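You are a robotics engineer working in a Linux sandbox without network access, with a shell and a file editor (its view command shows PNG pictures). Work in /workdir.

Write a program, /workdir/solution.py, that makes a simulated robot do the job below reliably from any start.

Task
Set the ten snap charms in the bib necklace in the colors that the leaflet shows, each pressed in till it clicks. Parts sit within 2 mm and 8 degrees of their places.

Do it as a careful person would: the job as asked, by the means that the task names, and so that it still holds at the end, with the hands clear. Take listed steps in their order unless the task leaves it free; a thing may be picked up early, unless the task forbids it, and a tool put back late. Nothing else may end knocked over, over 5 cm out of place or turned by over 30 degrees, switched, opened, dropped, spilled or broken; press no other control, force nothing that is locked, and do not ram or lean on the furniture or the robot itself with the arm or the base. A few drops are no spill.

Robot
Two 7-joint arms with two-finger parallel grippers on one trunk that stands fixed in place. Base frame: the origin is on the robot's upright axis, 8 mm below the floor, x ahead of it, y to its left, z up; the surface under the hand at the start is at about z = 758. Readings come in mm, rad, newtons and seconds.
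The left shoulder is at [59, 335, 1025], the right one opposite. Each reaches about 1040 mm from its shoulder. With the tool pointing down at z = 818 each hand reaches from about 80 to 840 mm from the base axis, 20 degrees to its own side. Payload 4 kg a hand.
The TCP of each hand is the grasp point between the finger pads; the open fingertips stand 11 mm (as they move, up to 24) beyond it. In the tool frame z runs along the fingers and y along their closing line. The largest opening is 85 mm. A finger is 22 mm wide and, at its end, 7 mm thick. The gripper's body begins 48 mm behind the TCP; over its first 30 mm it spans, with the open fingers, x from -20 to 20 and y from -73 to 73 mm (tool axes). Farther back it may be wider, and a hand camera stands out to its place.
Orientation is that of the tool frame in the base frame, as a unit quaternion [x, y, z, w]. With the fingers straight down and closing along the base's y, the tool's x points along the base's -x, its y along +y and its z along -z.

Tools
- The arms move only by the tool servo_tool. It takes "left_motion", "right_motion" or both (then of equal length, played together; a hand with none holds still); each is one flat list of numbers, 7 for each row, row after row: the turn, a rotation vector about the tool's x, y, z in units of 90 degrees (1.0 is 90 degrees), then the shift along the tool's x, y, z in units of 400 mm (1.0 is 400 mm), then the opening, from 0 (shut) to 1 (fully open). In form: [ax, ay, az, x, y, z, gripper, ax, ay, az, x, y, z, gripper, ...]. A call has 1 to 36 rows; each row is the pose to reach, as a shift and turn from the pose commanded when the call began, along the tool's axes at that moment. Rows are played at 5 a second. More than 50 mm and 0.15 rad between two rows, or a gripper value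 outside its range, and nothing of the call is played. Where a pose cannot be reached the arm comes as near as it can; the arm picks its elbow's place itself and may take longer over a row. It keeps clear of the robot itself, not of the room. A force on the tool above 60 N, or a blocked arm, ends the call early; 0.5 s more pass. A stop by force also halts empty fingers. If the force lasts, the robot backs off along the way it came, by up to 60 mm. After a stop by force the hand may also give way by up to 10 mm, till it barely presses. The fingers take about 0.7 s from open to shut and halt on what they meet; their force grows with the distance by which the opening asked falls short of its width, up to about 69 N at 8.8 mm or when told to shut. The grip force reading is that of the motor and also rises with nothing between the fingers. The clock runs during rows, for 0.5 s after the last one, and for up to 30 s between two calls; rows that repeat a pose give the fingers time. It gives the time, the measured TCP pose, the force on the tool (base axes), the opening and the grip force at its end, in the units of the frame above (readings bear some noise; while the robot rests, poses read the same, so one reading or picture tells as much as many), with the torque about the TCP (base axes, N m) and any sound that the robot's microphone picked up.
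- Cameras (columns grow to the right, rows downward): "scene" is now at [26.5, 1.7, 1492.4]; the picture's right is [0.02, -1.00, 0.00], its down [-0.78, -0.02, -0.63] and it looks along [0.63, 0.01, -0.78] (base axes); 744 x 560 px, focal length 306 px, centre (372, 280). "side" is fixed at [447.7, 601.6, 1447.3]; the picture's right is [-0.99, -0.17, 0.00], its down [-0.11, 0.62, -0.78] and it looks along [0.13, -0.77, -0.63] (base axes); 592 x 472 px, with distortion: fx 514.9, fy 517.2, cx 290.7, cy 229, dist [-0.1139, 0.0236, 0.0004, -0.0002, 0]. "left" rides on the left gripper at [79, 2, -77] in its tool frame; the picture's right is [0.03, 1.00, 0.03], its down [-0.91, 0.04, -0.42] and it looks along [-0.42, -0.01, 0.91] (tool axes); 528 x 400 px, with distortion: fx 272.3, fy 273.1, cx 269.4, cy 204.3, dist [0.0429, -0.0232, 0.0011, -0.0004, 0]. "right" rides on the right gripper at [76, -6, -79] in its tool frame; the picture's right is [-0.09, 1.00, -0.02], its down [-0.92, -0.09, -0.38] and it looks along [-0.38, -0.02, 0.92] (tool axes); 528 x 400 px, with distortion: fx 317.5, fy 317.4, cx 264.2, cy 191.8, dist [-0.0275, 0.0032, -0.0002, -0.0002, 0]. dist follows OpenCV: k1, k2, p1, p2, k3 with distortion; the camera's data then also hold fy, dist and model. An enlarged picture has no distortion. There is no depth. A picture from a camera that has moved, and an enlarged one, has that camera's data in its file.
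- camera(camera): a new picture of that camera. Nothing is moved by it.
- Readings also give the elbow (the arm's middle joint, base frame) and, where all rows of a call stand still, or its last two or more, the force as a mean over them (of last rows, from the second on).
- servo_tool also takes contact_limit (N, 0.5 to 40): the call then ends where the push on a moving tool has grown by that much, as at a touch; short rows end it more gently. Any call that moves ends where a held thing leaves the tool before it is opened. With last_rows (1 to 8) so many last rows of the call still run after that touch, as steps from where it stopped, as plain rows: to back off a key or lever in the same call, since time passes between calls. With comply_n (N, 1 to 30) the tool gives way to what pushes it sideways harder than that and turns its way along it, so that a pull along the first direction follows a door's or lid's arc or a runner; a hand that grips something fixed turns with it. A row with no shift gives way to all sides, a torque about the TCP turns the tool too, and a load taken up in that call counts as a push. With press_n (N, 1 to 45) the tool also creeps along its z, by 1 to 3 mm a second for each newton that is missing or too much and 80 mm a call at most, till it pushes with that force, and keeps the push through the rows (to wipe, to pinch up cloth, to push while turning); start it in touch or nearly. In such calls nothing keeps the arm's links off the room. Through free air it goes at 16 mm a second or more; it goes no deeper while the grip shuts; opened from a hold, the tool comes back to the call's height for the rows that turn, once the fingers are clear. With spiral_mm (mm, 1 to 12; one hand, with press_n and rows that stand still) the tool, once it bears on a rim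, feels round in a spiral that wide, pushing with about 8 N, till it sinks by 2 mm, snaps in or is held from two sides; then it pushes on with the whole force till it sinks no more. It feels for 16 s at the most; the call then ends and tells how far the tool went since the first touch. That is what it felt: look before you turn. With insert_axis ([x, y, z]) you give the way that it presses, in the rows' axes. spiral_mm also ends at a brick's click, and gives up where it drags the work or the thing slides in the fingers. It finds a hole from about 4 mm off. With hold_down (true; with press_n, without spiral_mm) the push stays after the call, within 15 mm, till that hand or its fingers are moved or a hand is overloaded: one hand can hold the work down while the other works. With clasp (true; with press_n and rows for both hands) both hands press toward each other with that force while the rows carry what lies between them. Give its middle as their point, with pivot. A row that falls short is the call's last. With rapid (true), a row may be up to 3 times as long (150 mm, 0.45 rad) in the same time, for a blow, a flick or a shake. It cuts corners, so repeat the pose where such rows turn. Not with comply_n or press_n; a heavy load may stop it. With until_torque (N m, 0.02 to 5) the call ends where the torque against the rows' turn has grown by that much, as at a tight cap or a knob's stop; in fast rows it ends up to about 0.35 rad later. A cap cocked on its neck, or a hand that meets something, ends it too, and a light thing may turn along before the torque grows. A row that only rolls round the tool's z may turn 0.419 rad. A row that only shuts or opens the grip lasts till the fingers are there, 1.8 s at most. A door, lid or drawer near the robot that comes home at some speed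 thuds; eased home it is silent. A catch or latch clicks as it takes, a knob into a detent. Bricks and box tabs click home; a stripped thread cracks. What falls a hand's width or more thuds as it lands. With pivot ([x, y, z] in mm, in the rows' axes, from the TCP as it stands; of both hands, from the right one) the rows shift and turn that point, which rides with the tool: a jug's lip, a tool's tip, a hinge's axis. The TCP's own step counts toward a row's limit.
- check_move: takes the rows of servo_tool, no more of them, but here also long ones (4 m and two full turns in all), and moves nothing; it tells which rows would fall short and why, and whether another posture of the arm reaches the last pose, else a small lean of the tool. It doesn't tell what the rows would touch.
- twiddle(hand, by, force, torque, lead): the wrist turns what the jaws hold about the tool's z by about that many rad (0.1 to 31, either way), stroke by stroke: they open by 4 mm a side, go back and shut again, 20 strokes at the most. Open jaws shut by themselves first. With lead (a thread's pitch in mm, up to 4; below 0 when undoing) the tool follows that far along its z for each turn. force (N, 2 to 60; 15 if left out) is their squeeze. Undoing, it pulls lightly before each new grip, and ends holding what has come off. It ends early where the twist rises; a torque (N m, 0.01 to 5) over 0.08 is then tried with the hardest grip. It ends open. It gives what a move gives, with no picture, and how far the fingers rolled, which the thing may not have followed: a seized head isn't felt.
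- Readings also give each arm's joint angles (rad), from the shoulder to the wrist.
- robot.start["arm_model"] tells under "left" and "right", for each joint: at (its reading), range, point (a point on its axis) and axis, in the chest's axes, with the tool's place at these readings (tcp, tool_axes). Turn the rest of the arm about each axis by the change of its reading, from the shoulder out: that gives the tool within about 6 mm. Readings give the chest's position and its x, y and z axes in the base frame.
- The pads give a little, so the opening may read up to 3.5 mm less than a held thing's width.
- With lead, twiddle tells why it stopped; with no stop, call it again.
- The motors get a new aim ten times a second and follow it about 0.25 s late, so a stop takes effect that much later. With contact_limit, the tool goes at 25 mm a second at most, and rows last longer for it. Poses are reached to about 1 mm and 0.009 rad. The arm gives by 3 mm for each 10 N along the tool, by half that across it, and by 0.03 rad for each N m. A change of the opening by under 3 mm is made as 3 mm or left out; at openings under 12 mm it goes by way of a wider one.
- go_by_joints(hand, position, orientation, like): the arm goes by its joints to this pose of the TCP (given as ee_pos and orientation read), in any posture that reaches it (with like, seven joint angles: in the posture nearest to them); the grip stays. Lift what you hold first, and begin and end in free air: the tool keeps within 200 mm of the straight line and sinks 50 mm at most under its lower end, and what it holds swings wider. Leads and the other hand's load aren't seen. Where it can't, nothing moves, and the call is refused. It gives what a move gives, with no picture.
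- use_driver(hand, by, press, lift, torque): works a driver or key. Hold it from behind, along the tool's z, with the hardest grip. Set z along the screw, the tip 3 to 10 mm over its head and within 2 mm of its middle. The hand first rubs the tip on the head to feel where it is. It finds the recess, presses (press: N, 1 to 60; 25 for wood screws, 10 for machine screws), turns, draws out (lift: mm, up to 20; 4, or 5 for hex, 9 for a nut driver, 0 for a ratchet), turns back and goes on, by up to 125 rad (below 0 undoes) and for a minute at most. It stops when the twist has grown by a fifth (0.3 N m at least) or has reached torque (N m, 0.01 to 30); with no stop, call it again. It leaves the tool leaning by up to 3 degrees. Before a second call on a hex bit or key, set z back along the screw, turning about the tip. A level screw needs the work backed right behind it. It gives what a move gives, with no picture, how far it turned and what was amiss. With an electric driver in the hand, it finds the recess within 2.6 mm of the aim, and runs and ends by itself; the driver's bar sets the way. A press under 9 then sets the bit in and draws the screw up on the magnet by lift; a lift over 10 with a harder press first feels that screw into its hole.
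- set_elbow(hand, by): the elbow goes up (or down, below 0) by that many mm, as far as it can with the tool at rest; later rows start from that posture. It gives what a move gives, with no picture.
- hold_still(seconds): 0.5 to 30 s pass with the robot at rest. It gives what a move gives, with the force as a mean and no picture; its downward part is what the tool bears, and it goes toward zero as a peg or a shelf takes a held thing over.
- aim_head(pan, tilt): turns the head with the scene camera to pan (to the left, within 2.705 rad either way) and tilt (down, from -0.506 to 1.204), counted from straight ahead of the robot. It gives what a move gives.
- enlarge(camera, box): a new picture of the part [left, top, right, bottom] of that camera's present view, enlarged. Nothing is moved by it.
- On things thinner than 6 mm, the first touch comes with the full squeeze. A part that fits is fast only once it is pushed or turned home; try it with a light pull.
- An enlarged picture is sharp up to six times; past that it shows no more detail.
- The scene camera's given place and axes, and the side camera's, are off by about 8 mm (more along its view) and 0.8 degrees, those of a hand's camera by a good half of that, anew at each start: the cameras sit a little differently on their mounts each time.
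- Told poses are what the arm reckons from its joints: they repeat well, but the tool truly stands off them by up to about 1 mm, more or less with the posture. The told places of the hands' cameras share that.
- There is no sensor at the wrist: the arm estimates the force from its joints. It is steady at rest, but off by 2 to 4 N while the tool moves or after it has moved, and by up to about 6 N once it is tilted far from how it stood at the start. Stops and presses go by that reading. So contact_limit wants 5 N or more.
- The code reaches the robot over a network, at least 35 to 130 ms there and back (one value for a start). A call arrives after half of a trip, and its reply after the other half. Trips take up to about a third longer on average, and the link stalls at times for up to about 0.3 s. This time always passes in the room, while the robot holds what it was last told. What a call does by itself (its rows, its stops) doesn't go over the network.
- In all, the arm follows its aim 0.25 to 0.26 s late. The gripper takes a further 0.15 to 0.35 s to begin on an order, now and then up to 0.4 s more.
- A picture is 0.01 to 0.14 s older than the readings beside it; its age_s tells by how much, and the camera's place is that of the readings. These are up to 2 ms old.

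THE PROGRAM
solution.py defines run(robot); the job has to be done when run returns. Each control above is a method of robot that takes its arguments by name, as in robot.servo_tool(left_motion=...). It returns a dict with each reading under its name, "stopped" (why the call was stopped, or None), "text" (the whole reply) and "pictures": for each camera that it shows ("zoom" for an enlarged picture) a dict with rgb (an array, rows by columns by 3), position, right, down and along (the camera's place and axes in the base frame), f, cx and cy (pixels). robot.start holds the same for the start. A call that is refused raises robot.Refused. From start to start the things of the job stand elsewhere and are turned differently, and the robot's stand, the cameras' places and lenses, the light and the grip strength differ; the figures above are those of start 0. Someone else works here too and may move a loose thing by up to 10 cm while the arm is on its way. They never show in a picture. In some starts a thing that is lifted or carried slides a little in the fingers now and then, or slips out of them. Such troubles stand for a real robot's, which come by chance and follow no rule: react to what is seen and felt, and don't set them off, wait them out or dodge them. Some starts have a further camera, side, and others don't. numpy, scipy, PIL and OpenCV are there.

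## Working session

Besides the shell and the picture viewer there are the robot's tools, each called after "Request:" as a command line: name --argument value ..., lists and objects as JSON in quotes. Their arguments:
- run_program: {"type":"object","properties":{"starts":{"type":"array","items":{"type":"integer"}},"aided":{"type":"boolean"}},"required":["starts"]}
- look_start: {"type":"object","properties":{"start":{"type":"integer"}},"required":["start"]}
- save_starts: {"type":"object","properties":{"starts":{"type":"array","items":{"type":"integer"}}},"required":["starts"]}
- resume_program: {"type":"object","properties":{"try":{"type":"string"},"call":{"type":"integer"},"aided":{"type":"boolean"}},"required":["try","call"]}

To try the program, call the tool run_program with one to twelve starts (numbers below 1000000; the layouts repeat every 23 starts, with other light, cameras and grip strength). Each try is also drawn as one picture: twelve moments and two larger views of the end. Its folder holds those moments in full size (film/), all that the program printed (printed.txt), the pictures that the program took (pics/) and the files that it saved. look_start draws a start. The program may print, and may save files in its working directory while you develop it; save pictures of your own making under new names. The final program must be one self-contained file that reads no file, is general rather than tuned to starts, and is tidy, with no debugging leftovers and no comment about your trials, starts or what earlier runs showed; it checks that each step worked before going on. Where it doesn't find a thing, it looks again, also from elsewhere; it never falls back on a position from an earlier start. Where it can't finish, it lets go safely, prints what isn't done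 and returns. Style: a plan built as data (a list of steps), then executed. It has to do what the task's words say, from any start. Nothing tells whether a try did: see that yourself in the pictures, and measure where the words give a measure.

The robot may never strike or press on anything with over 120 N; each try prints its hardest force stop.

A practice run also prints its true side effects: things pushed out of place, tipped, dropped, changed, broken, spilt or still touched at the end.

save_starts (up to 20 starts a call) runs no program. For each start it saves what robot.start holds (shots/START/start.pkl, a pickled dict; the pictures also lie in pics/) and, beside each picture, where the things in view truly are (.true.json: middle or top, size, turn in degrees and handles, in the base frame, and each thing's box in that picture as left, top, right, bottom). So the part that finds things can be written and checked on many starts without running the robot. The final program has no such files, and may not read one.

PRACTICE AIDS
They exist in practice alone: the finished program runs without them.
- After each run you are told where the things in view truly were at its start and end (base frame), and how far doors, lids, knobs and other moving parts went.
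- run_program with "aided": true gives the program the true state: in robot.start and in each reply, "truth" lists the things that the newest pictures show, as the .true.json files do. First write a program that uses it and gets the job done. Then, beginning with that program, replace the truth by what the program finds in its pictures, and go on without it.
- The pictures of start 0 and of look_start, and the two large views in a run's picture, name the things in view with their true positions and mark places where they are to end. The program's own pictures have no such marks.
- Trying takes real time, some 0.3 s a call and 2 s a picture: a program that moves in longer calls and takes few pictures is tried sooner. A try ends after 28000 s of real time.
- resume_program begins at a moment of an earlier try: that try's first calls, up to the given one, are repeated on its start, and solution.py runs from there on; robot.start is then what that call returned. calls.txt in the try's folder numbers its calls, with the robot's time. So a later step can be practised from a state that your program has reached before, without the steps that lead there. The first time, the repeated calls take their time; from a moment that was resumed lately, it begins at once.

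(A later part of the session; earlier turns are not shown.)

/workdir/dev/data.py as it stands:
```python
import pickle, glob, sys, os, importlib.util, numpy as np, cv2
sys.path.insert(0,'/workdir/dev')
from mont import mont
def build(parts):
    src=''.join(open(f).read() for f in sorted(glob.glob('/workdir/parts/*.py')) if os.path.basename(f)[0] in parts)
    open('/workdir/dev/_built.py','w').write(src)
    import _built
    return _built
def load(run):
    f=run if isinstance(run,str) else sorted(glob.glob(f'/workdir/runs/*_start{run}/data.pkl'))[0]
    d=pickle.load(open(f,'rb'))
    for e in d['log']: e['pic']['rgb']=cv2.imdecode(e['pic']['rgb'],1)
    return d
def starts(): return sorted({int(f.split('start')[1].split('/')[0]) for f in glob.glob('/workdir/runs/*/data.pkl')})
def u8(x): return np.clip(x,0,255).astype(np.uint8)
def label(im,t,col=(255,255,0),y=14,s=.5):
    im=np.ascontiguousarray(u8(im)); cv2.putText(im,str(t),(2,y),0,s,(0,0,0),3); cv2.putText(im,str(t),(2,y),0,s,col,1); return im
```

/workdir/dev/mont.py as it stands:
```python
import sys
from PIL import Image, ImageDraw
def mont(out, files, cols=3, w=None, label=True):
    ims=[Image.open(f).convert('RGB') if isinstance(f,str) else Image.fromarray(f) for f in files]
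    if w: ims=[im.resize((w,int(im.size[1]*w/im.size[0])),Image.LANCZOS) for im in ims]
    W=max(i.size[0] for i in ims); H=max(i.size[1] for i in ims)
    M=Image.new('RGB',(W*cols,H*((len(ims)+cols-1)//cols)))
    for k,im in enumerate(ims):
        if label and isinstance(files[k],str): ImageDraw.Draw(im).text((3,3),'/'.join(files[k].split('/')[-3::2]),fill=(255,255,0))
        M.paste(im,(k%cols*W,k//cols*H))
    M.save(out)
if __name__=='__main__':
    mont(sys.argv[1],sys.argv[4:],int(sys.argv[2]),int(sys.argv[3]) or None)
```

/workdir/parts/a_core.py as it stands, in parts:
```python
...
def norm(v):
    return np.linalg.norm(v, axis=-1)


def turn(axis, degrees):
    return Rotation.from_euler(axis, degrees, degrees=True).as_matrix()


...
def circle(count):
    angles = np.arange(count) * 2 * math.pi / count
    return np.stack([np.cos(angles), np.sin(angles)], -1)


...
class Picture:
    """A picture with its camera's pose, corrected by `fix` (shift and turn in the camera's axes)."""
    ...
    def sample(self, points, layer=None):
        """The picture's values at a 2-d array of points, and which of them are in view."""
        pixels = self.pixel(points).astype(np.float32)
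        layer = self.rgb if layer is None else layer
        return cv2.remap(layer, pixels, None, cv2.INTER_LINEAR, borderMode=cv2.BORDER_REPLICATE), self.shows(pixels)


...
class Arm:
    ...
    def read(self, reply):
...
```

View /workdir/view/a.png

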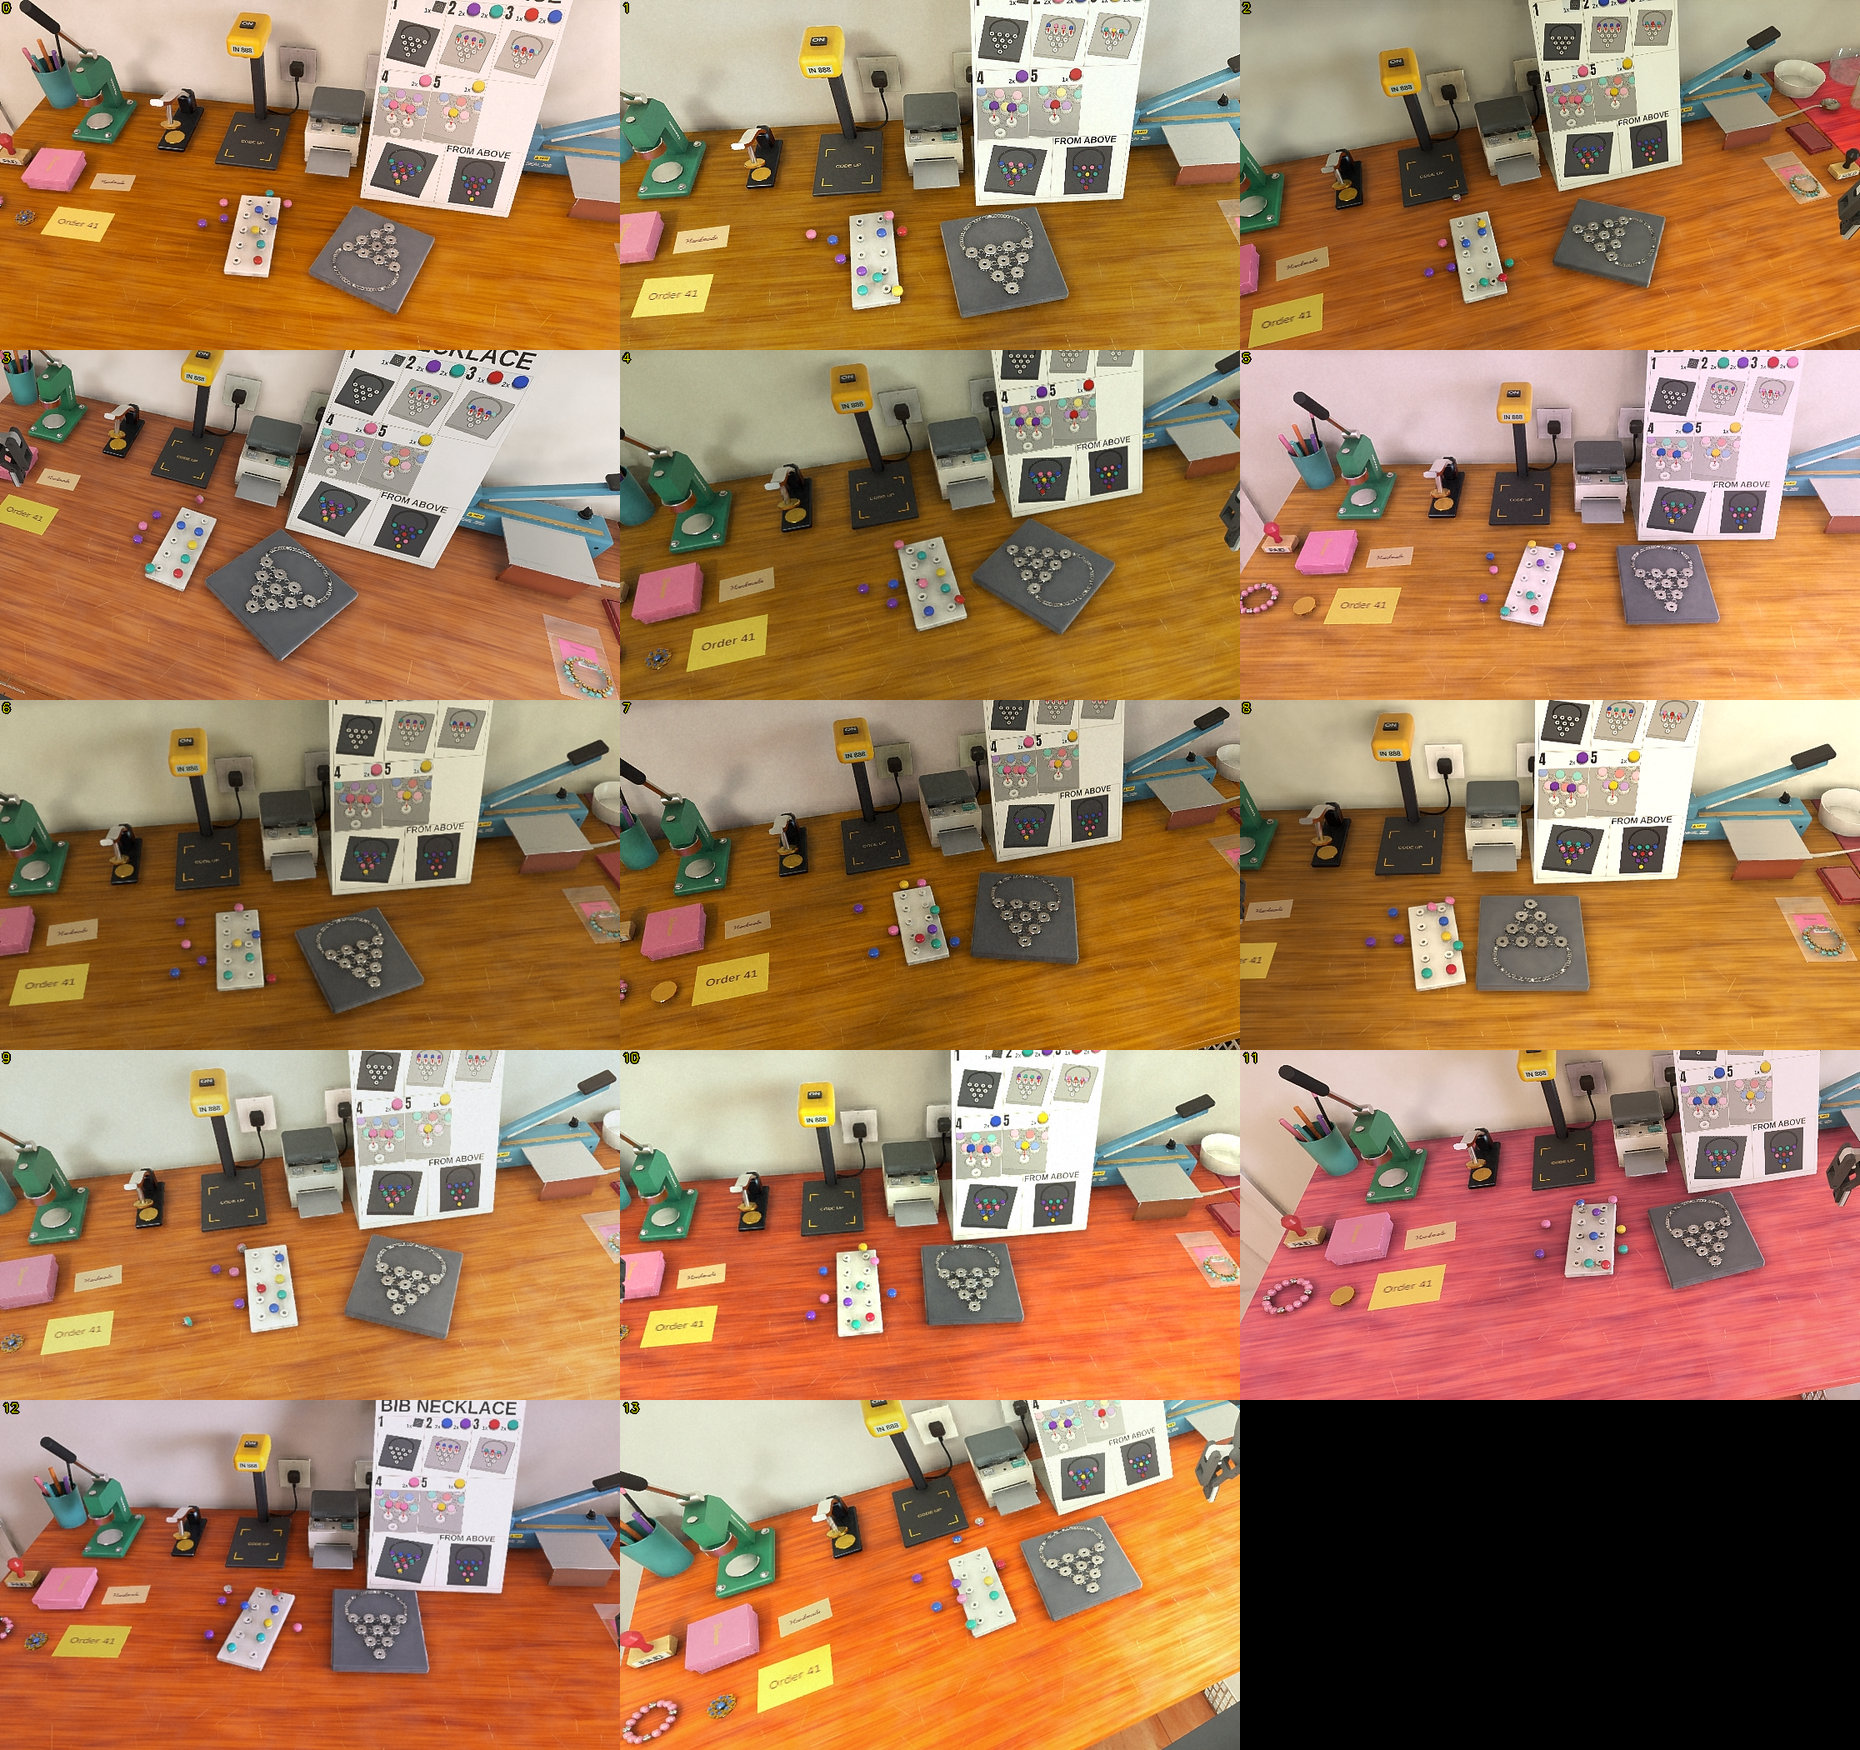

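View /workdir/view/b.png

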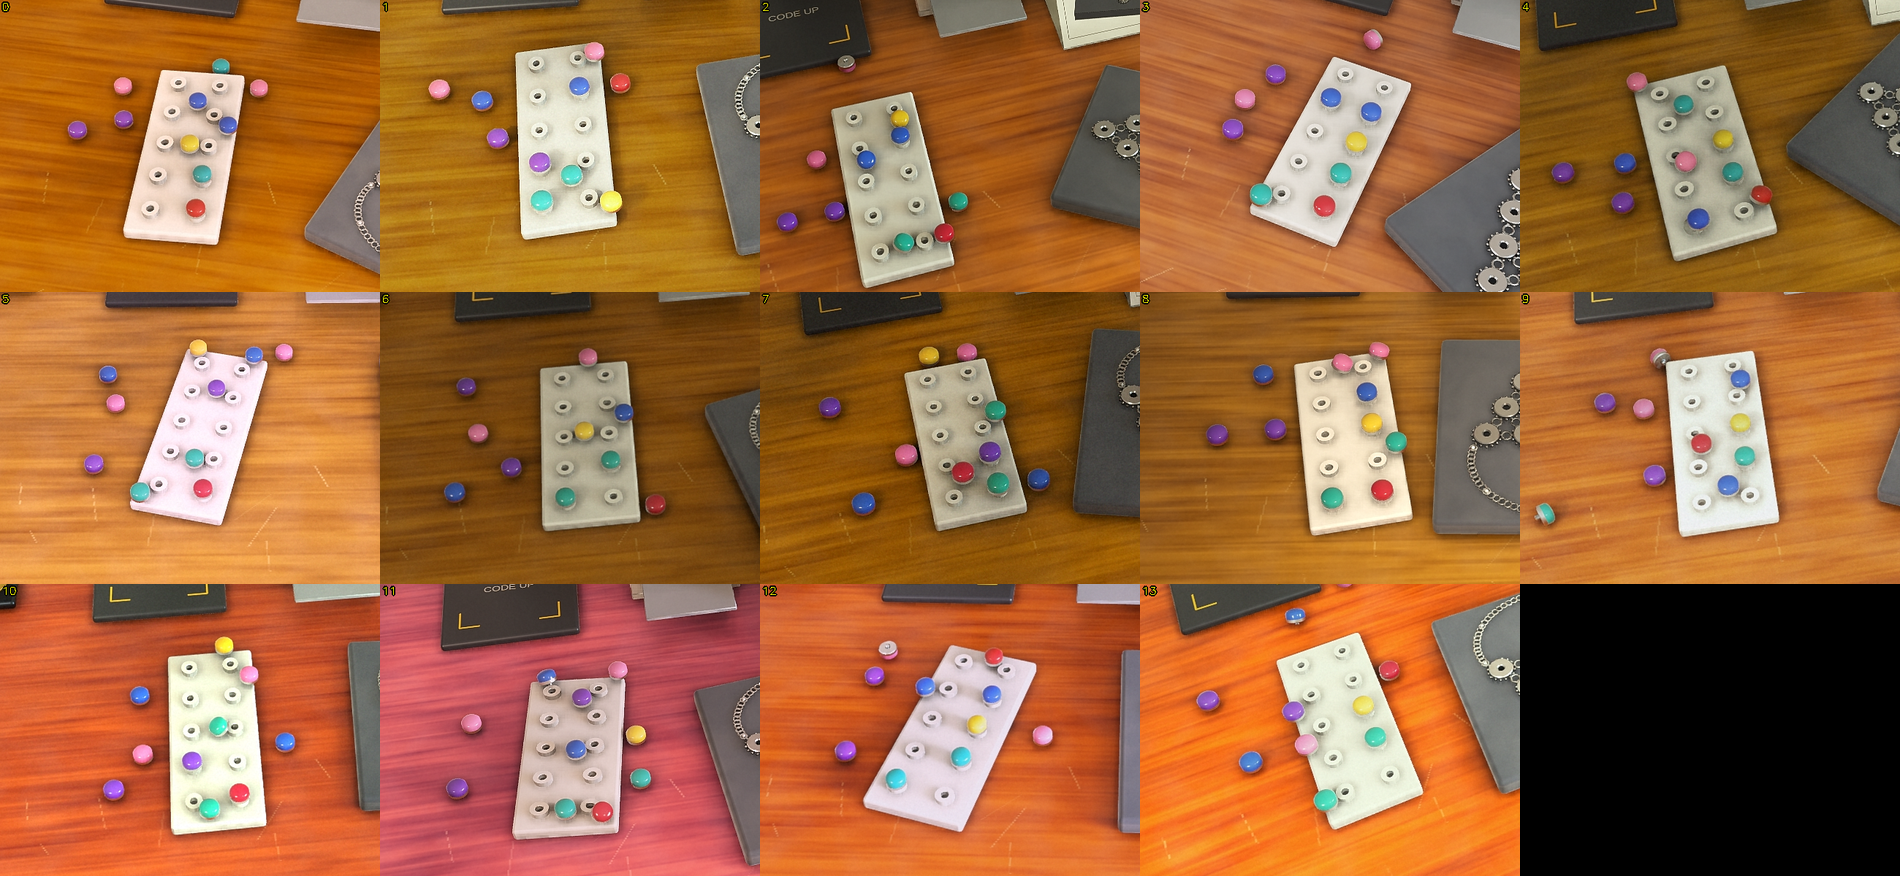

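```bash
cd /workdir && python3 - <<'EOF'
import sys; sys.path.insert(0,'/workdir/dev')
from data import *
B=[]
for s in (11,13,9,7):
    d=load(s)
    L=[e for e in d['log'] if e['tag']=='charm']
    for roll in (-100,0,100):
        r=[label(e['pic']['rgb'][40:360,104:424],f"{s} {e['k']} t{e['t']['tilt']}",s=.8,y=20) for e in L if e['roll']==roll]
        B+= (r+[np.zeros_like(r[0])]*10)[:10]
mont('/workdir/view/b.png',B,10,160)
EOF
```

```text
(no output)
```

View /workdir/view/b.png

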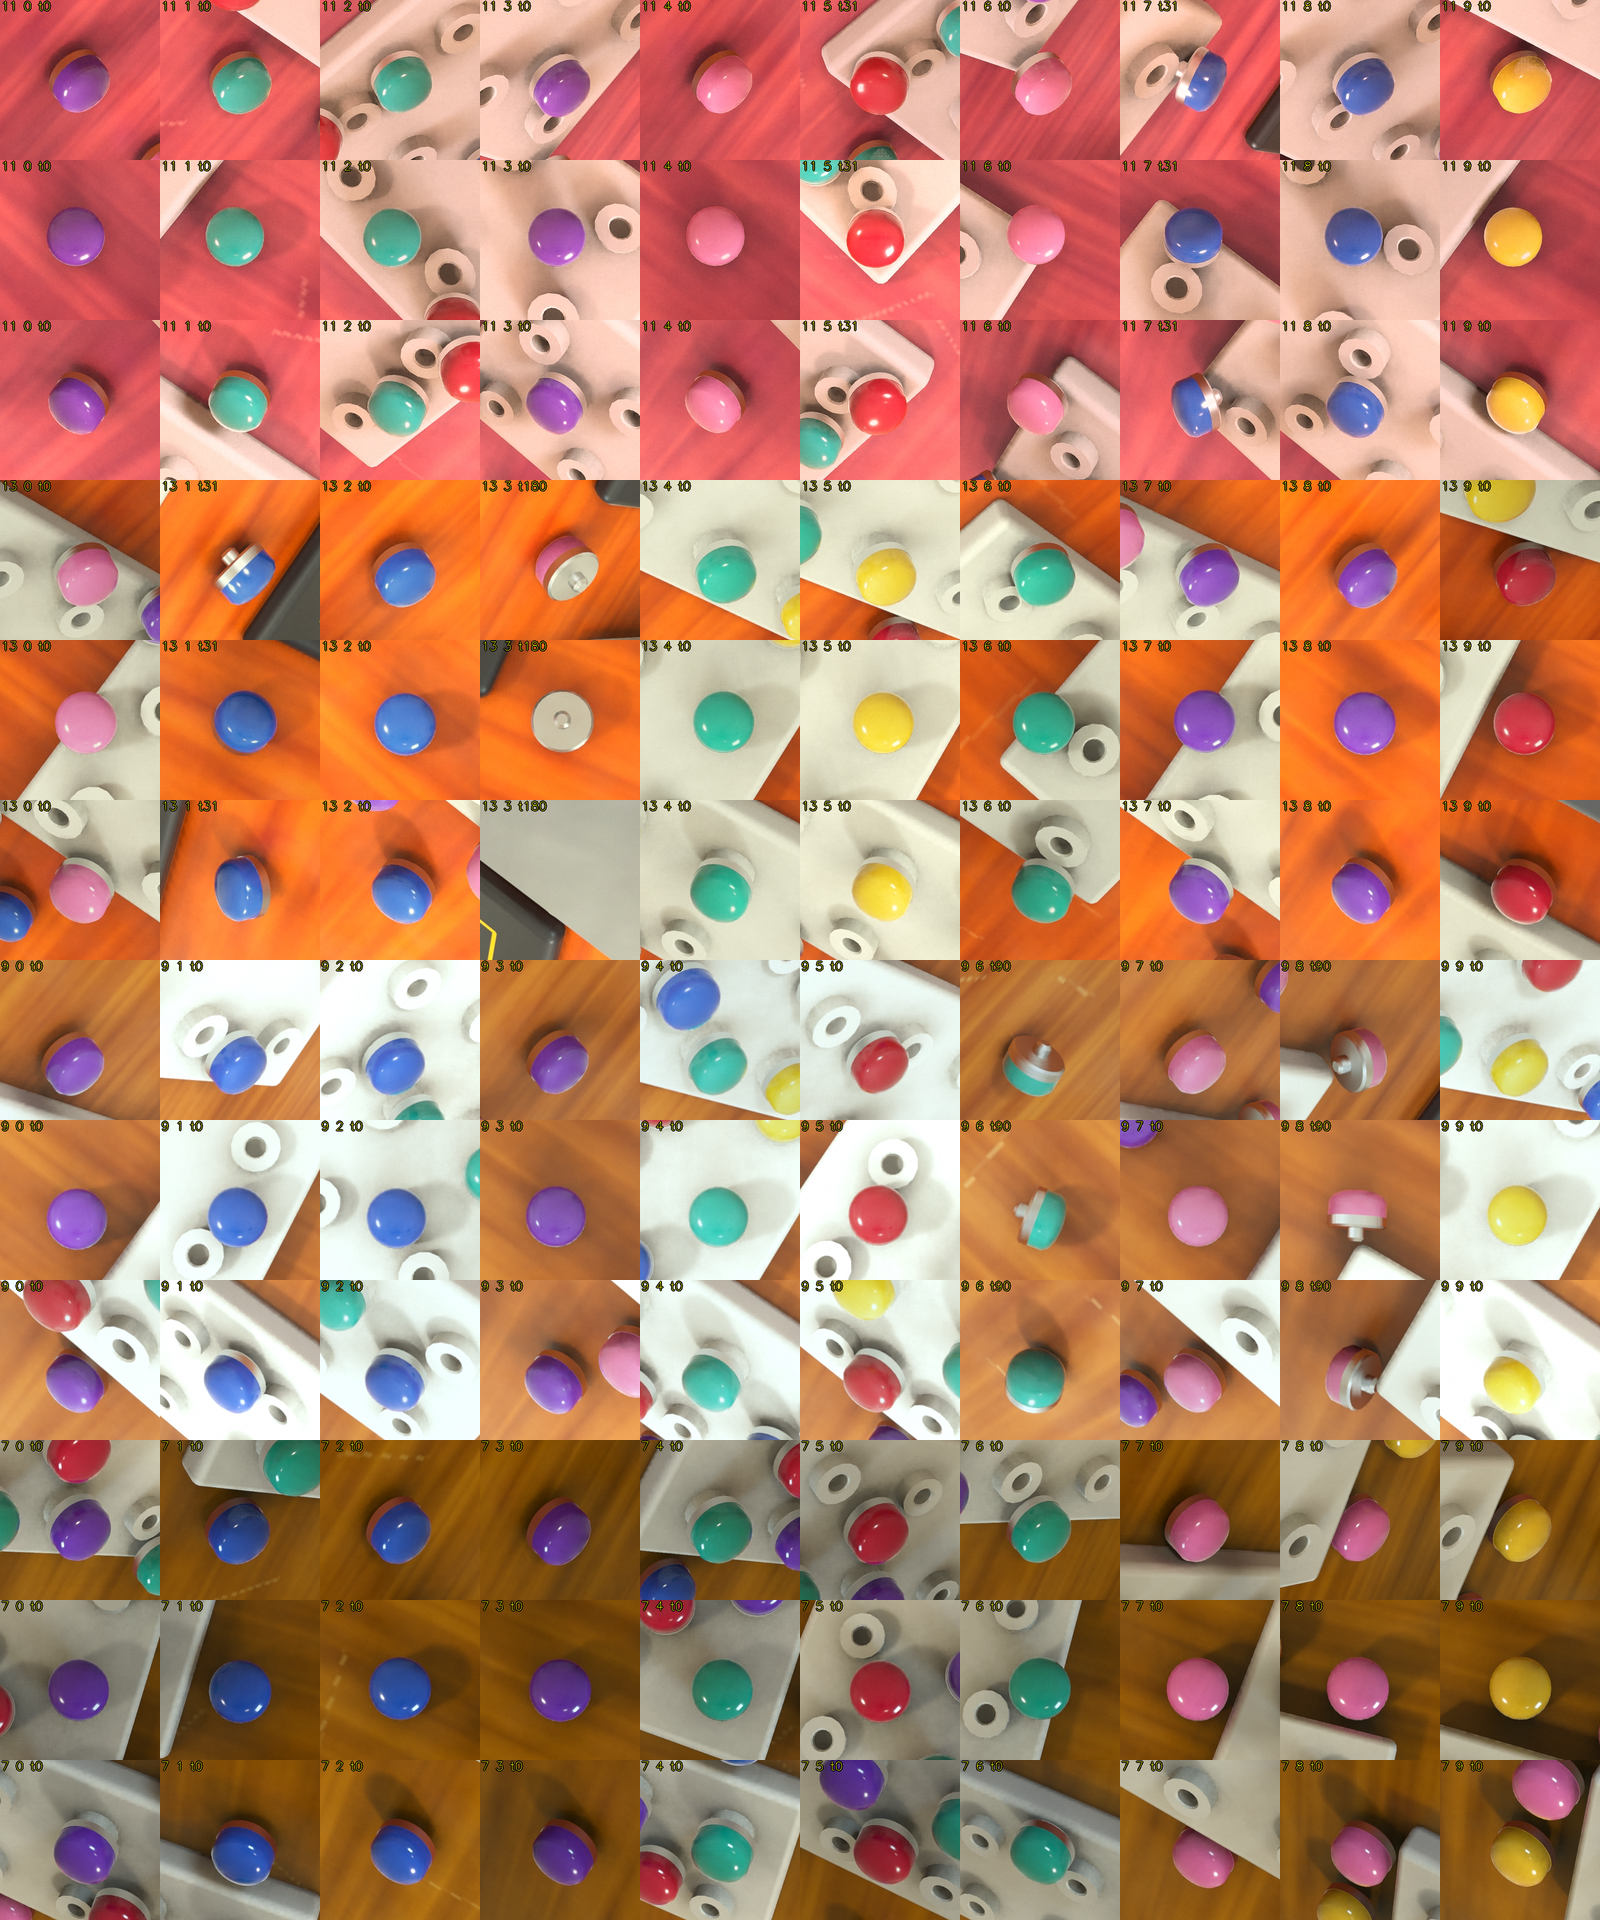

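```bash
cd /workdir && cat > dev/col1.py <<'EOF'
import sys; sys.path.insert(0,'/workdir/dev')
from data import *
S=build('a')
import matplotlib; matplotlib.use('Agg'); import matplotlib.pyplot as plt
def chroma(c):
    c=c/c.sum(-1,keepdims=True); return np.stack([c[...,0]-(c[...,1]+c[...,2])/2,(c[...,1]-c[...,2])*.866],-1)
fig,ax=plt.subplots(1,3,figsize=(18,6))
for s in starts():
    d=load(s)
    cal=[e for e in d['log'] if e['tag']=='calib'][-1]['pic']['rgb'].astype(float)
    cal=cv2.GaussianBlur(cal,(0,0),1.5).reshape(-1,3)
    cal=cal[np.linalg.norm(chroma(cal+1),axis=1)<.2]
    board=np.median(cal,0); v=cal.sum(1); disc=np.median(cal[v>np.percentile(v,90)],0)
    print(s,board.round(),disc.round(),(board/disc/np.mean(board/disc)).round(2))
    for e in d['log']:
        if e['tag']=='charm' and e['t']['tilt']<40 and e['roll']==0:
            im=e['pic']['rgb'].astype(float)
            c=np.median(im[175:215,244:284].reshape(-1,3),0)
            k=np.median(im[:30,:30].reshape(-1,3),0)
            for a,w in zip(ax,(1,board,disc)):
                a.scatter(*chroma(c/w),c=[c/255],s=30); a.scatter(*chroma(k/w),c=[k/255*.9],marker='x')
for a in ax: a.grid(); a.set_aspect('equal')
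plt.tight_layout(); plt.savefig('/workdir/view/a.png',dpi=85)
EOF
python3 dev/col1.py
```

```text
Traceback (most recent call last):
  File "/workdir/dev/col1.py", line 4, in <module>
    import matplotlib; matplotlib.use('Agg'); import matplotlib.pyplot as plt
    ^^^^^^^^^^^^^^^^^
ModuleNotFoundError: No module named 'matplotlib'
```

View /workdir/view/a.png

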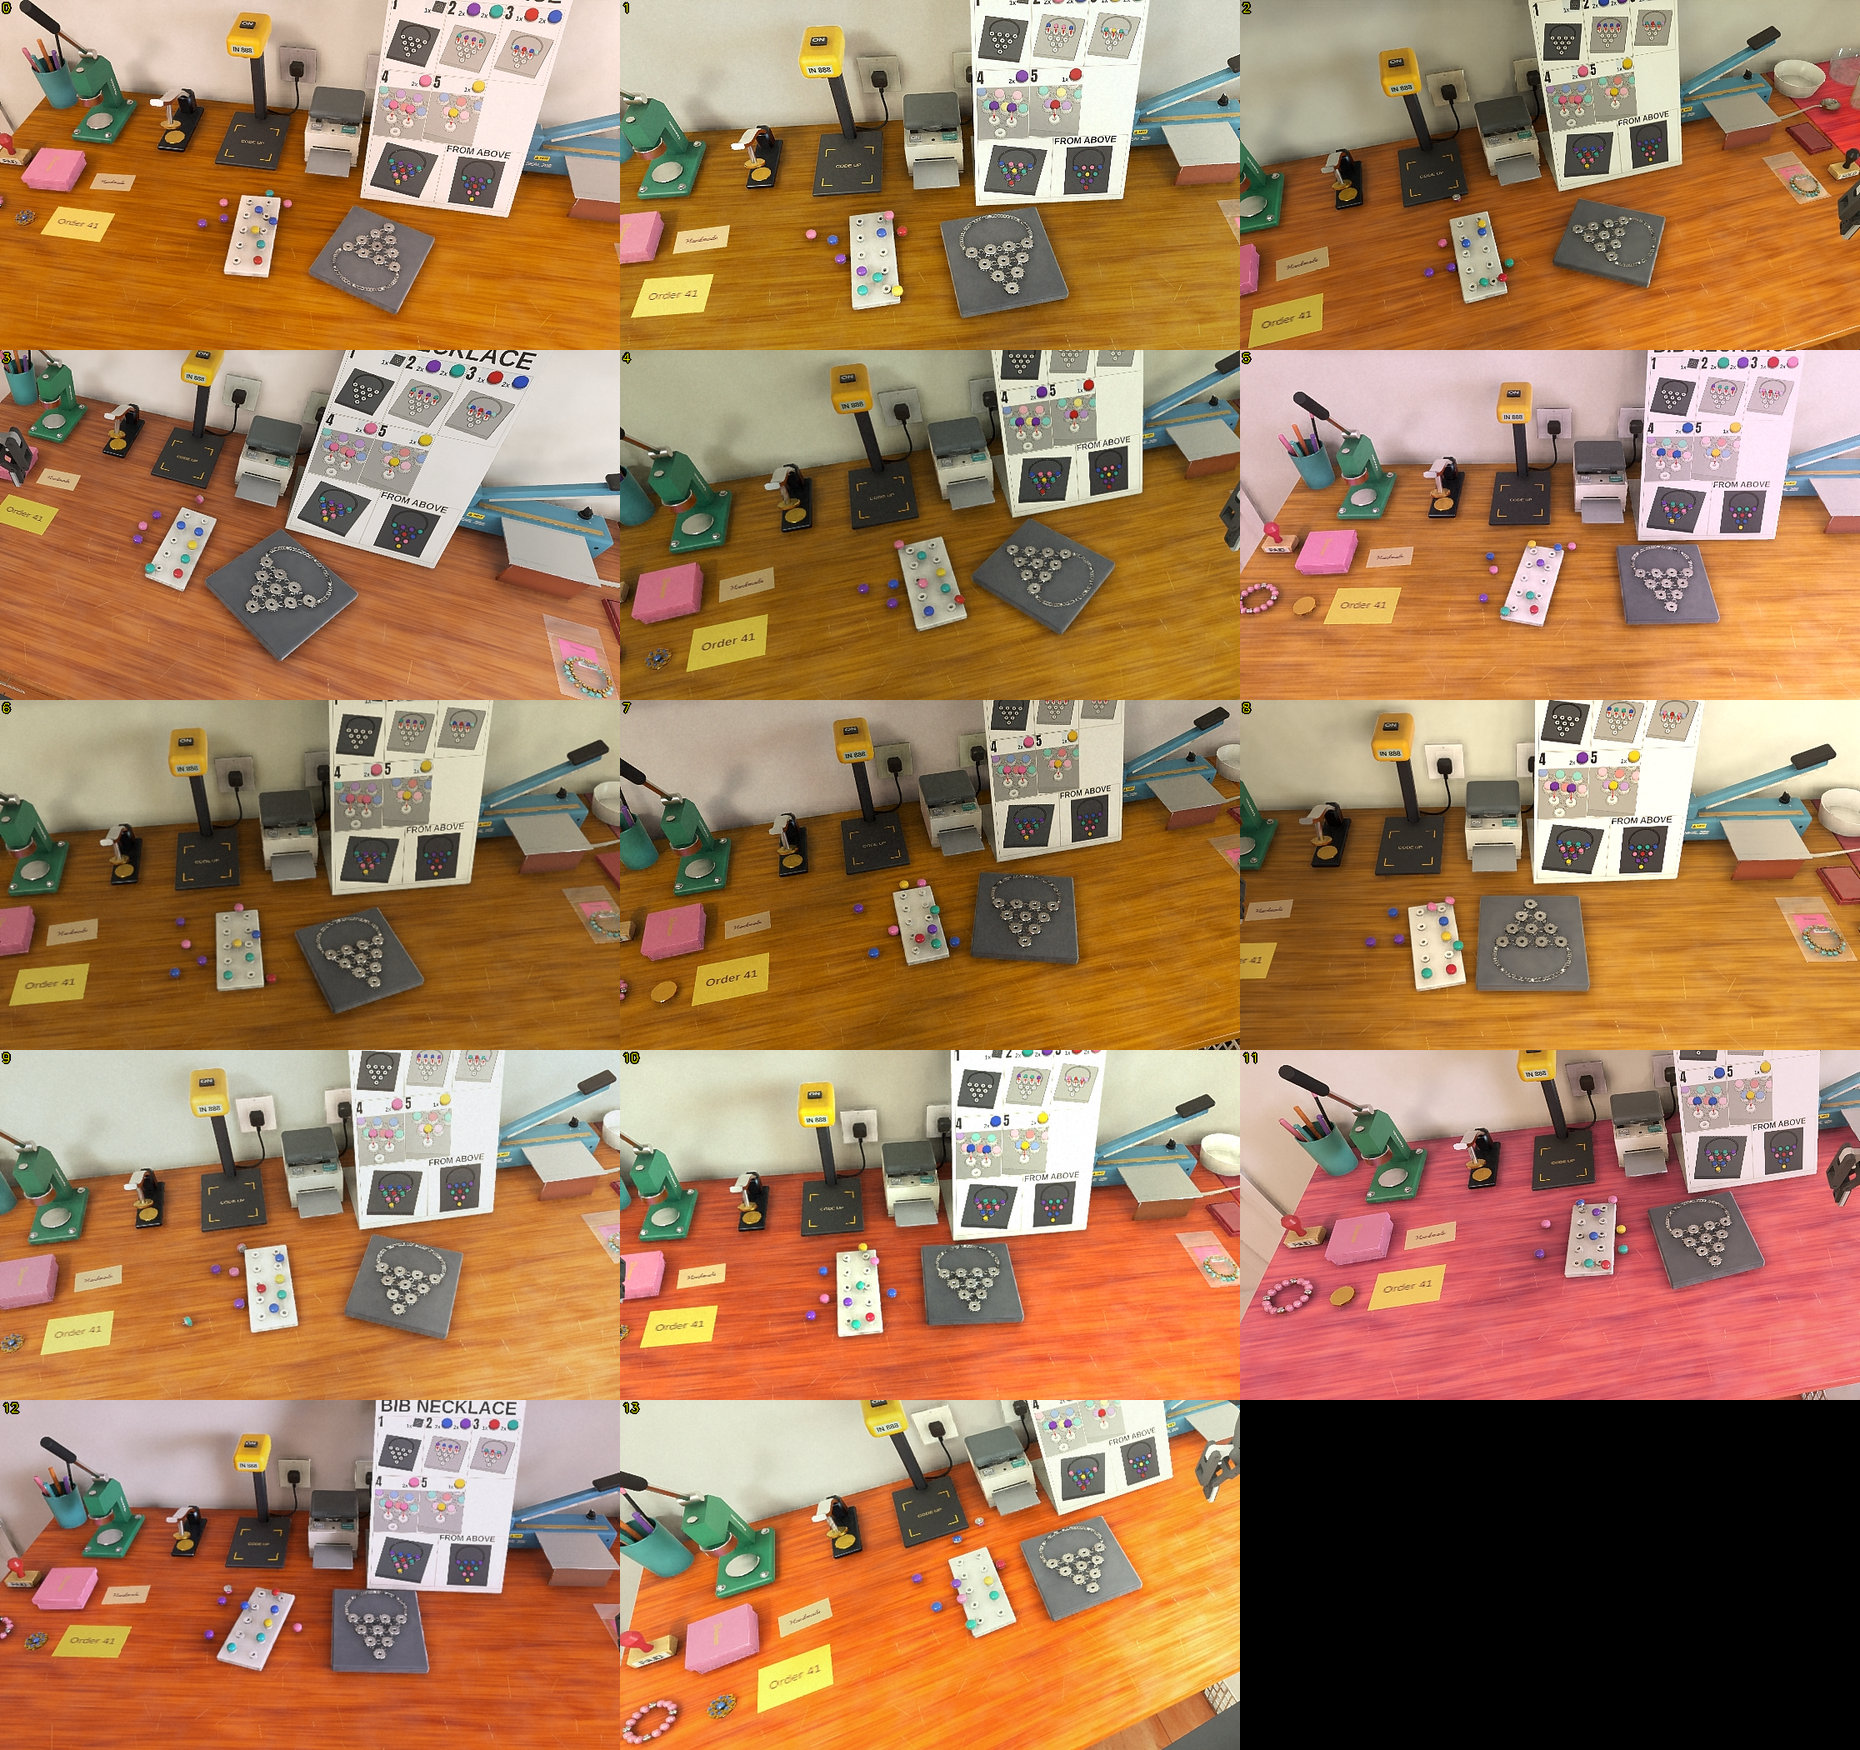

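```bash
cd /workdir && rm view/*.png && python3 - <<'EOF'
s=open('dev/col1.py').read()
s=s.replace("import matplotlib; matplotlib.use('Agg'); import matplotlib.pyplot as plt","")
s=s.replace("fig,ax=plt.subplots(1,3,figsize=(18,6))","""ax=[np.full((450,650,3),255,np.uint8) for _ in range(3)]
def xy(c): return int(250+c[0]*500),int(225-c[1]*500)
for a in ax:
    for t in np.arange(-.5,.9,.1):
        g=(120,)*3 if abs(t)<.01 else (225,)*3
        cv2.line(a,xy((t,-1)),xy((t,1)),g); cv2.line(a,xy((-1,t)),xy((1,t)),g)""")
s=s.replace("a.scatter(*chroma(c/w),c=[c/255],s=30); a.scatter(*chroma(k/w),c=[k/255*.9],marker='x')","cv2.circle(a,xy(chroma(c/w)),3,c.tolist(),-1); cv2.drawMarker(a,xy(chroma(k/w)),(k*.8).tolist(),1,6)")
s=s[:s.index("for a in ax: a.grid")]+"mont('/workdir/view/a.png',ax,3)\n"
open('dev/col1.py','w').write(s)
EOF
python3 dev/col1.py
```

```text
0 [114. 107. 109.] [207. 193. 187.] [0.98 0.99 1.03]
1 [112. 110. 105.] [205. 198. 181.] [0.98 0.99 1.03]
2 [94. 94. 83.] [151. 148. 125.] [0.97 0.99 1.04]
3 [93. 96. 96.] [164. 160. 153.] [0.95 1.   1.05]
4 [76. 79. 78.] [144. 145. 131.] [0.95 0.98 1.07]
5 [85. 78. 86.] [164. 144. 150.] [0.95 0.99 1.06]
6 [65. 67. 68.] [128. 128. 122.] [0.96 0.99 1.04]
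7 [66. 67. 65.] [142. 138. 123.] [0.95 0.99 1.06]
8 [91. 90. 81.] [139. 134. 112.] [0.97 0.98 1.05]
9 [118. 121. 120.] [216. 228. 226.] [1.02 0.99 0.99]
10 [96. 97. 93.] [183. 182. 164.] [0.97 0.98 1.05]
11 [119.  95.  90.] [220. 174. 158.] [0.98 0.99 1.03]
12 [133. 127. 145.] [213. 198. 207.] [0.95 0.98 1.07]
13 [131. 131. 124.] [233. 229. 205.] [0.97 0.98 1.05]
```

View /workdir/view/a.png

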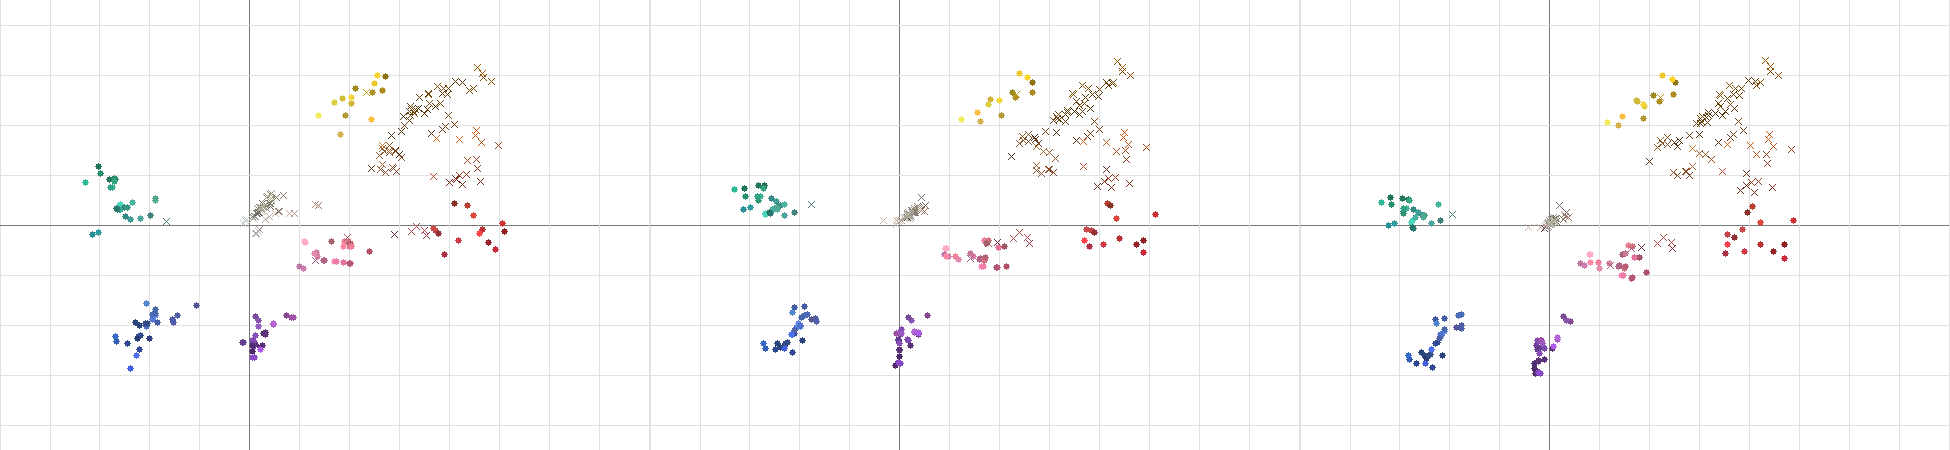

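```bash
cd /workdir && python3 - <<'EOF'
import sys; sys.path.insert(0,'/workdir/dev')
from data import *
S=build('a')
A=[];B=[]
for s in starts():
    d=load(s)
    T={}
    for t in d['truth']: T.setdefault(t['name'],t)
    print(s,T['necklace board']['size'],T['charm holder']['size'],T['snap charm']['size'])
    if s not in (1,2,4,9): continue
    for name,tag,out in (('necklace board','board',A),('charm holder','holder',B)):
        t=T[name]; p=S.Picture([e for e in d['log'] if e['tag']==tag][0]['pic'],np.zeros(6))
        u=np.arange(-120,120,.6); X,Y=np.meshgrid(u,-u)
        P=np.stack([X,Y,0*X],-1)@S.turn('z',t['yaw']).T+[*t['centre'][:2],t['foot_top_z'][1]-(5 if tag=='holder' else 0)]
        im=u8(p.sample(P)[0])
        for g in range(0,400,33): im[int(g*1.0101),::4]=(0,255,0); im[::4,int(g*1.0101)]=(0,255,0)
        out.append(im)
mont('/workdir/view/a.png',A+B,4)
EOF
```

```text
0 [174.0, 189.0, 25.0] [82.0, 196.0, 18.0] [17.0, 17.0, 14.0]
1 [192.0, 209.0, 27.0] [82.0, 211.0, 18.0] [19.0, 19.0, 16.0]
2 [177.0, 192.0, 25.0] [80.0, 210.0, 18.0] [17.0, 17.0, 15.0]
3 [200.0, 217.0, 28.0] [83.0, 198.0, 18.0] [20.0, 20.0, 17.0]
4 [192.0, 208.0, 27.0] [91.0, 204.0, 17.0] [19.0, 19.0, 16.0]
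5 [174.0, 189.0, 25.0] [82.0, 189.0, 17.0] [17.0, 17.0, 14.0]
6 [179.0, 195.0, 25.0] [85.0, 188.0, 16.0] [18.0, 18.0, 15.0]
7 [198.0, 215.0, 28.0] [80.0, 185.0, 18.0] [19.0, 19.0, 16.0]
8 [198.0, 215.0, 28.0] [89.0, 195.0, 17.0] [19.0, 19.0, 16.0]
9 [190.0, 206.0, 27.0] [85.0, 200.0, 17.0] [19.0, 19.0, 16.0]
10 [183.0, 199.0, 26.0] [83.0, 211.0, 18.0] [18.0, 18.0, 15.0]
11 [186.0, 202.0, 26.0] [91.0, 182.0, 18.0] [18.0, 18.0, 15.0]
12 [183.0, 199.0, 26.0] [91.0, 193.0, 17.0] [18.0, 18.0, 15.0]
13 [191.0, 207.0, 27.0] [81.0, 200.0, 18.0] [19.0, 19.0, 16.0]
```

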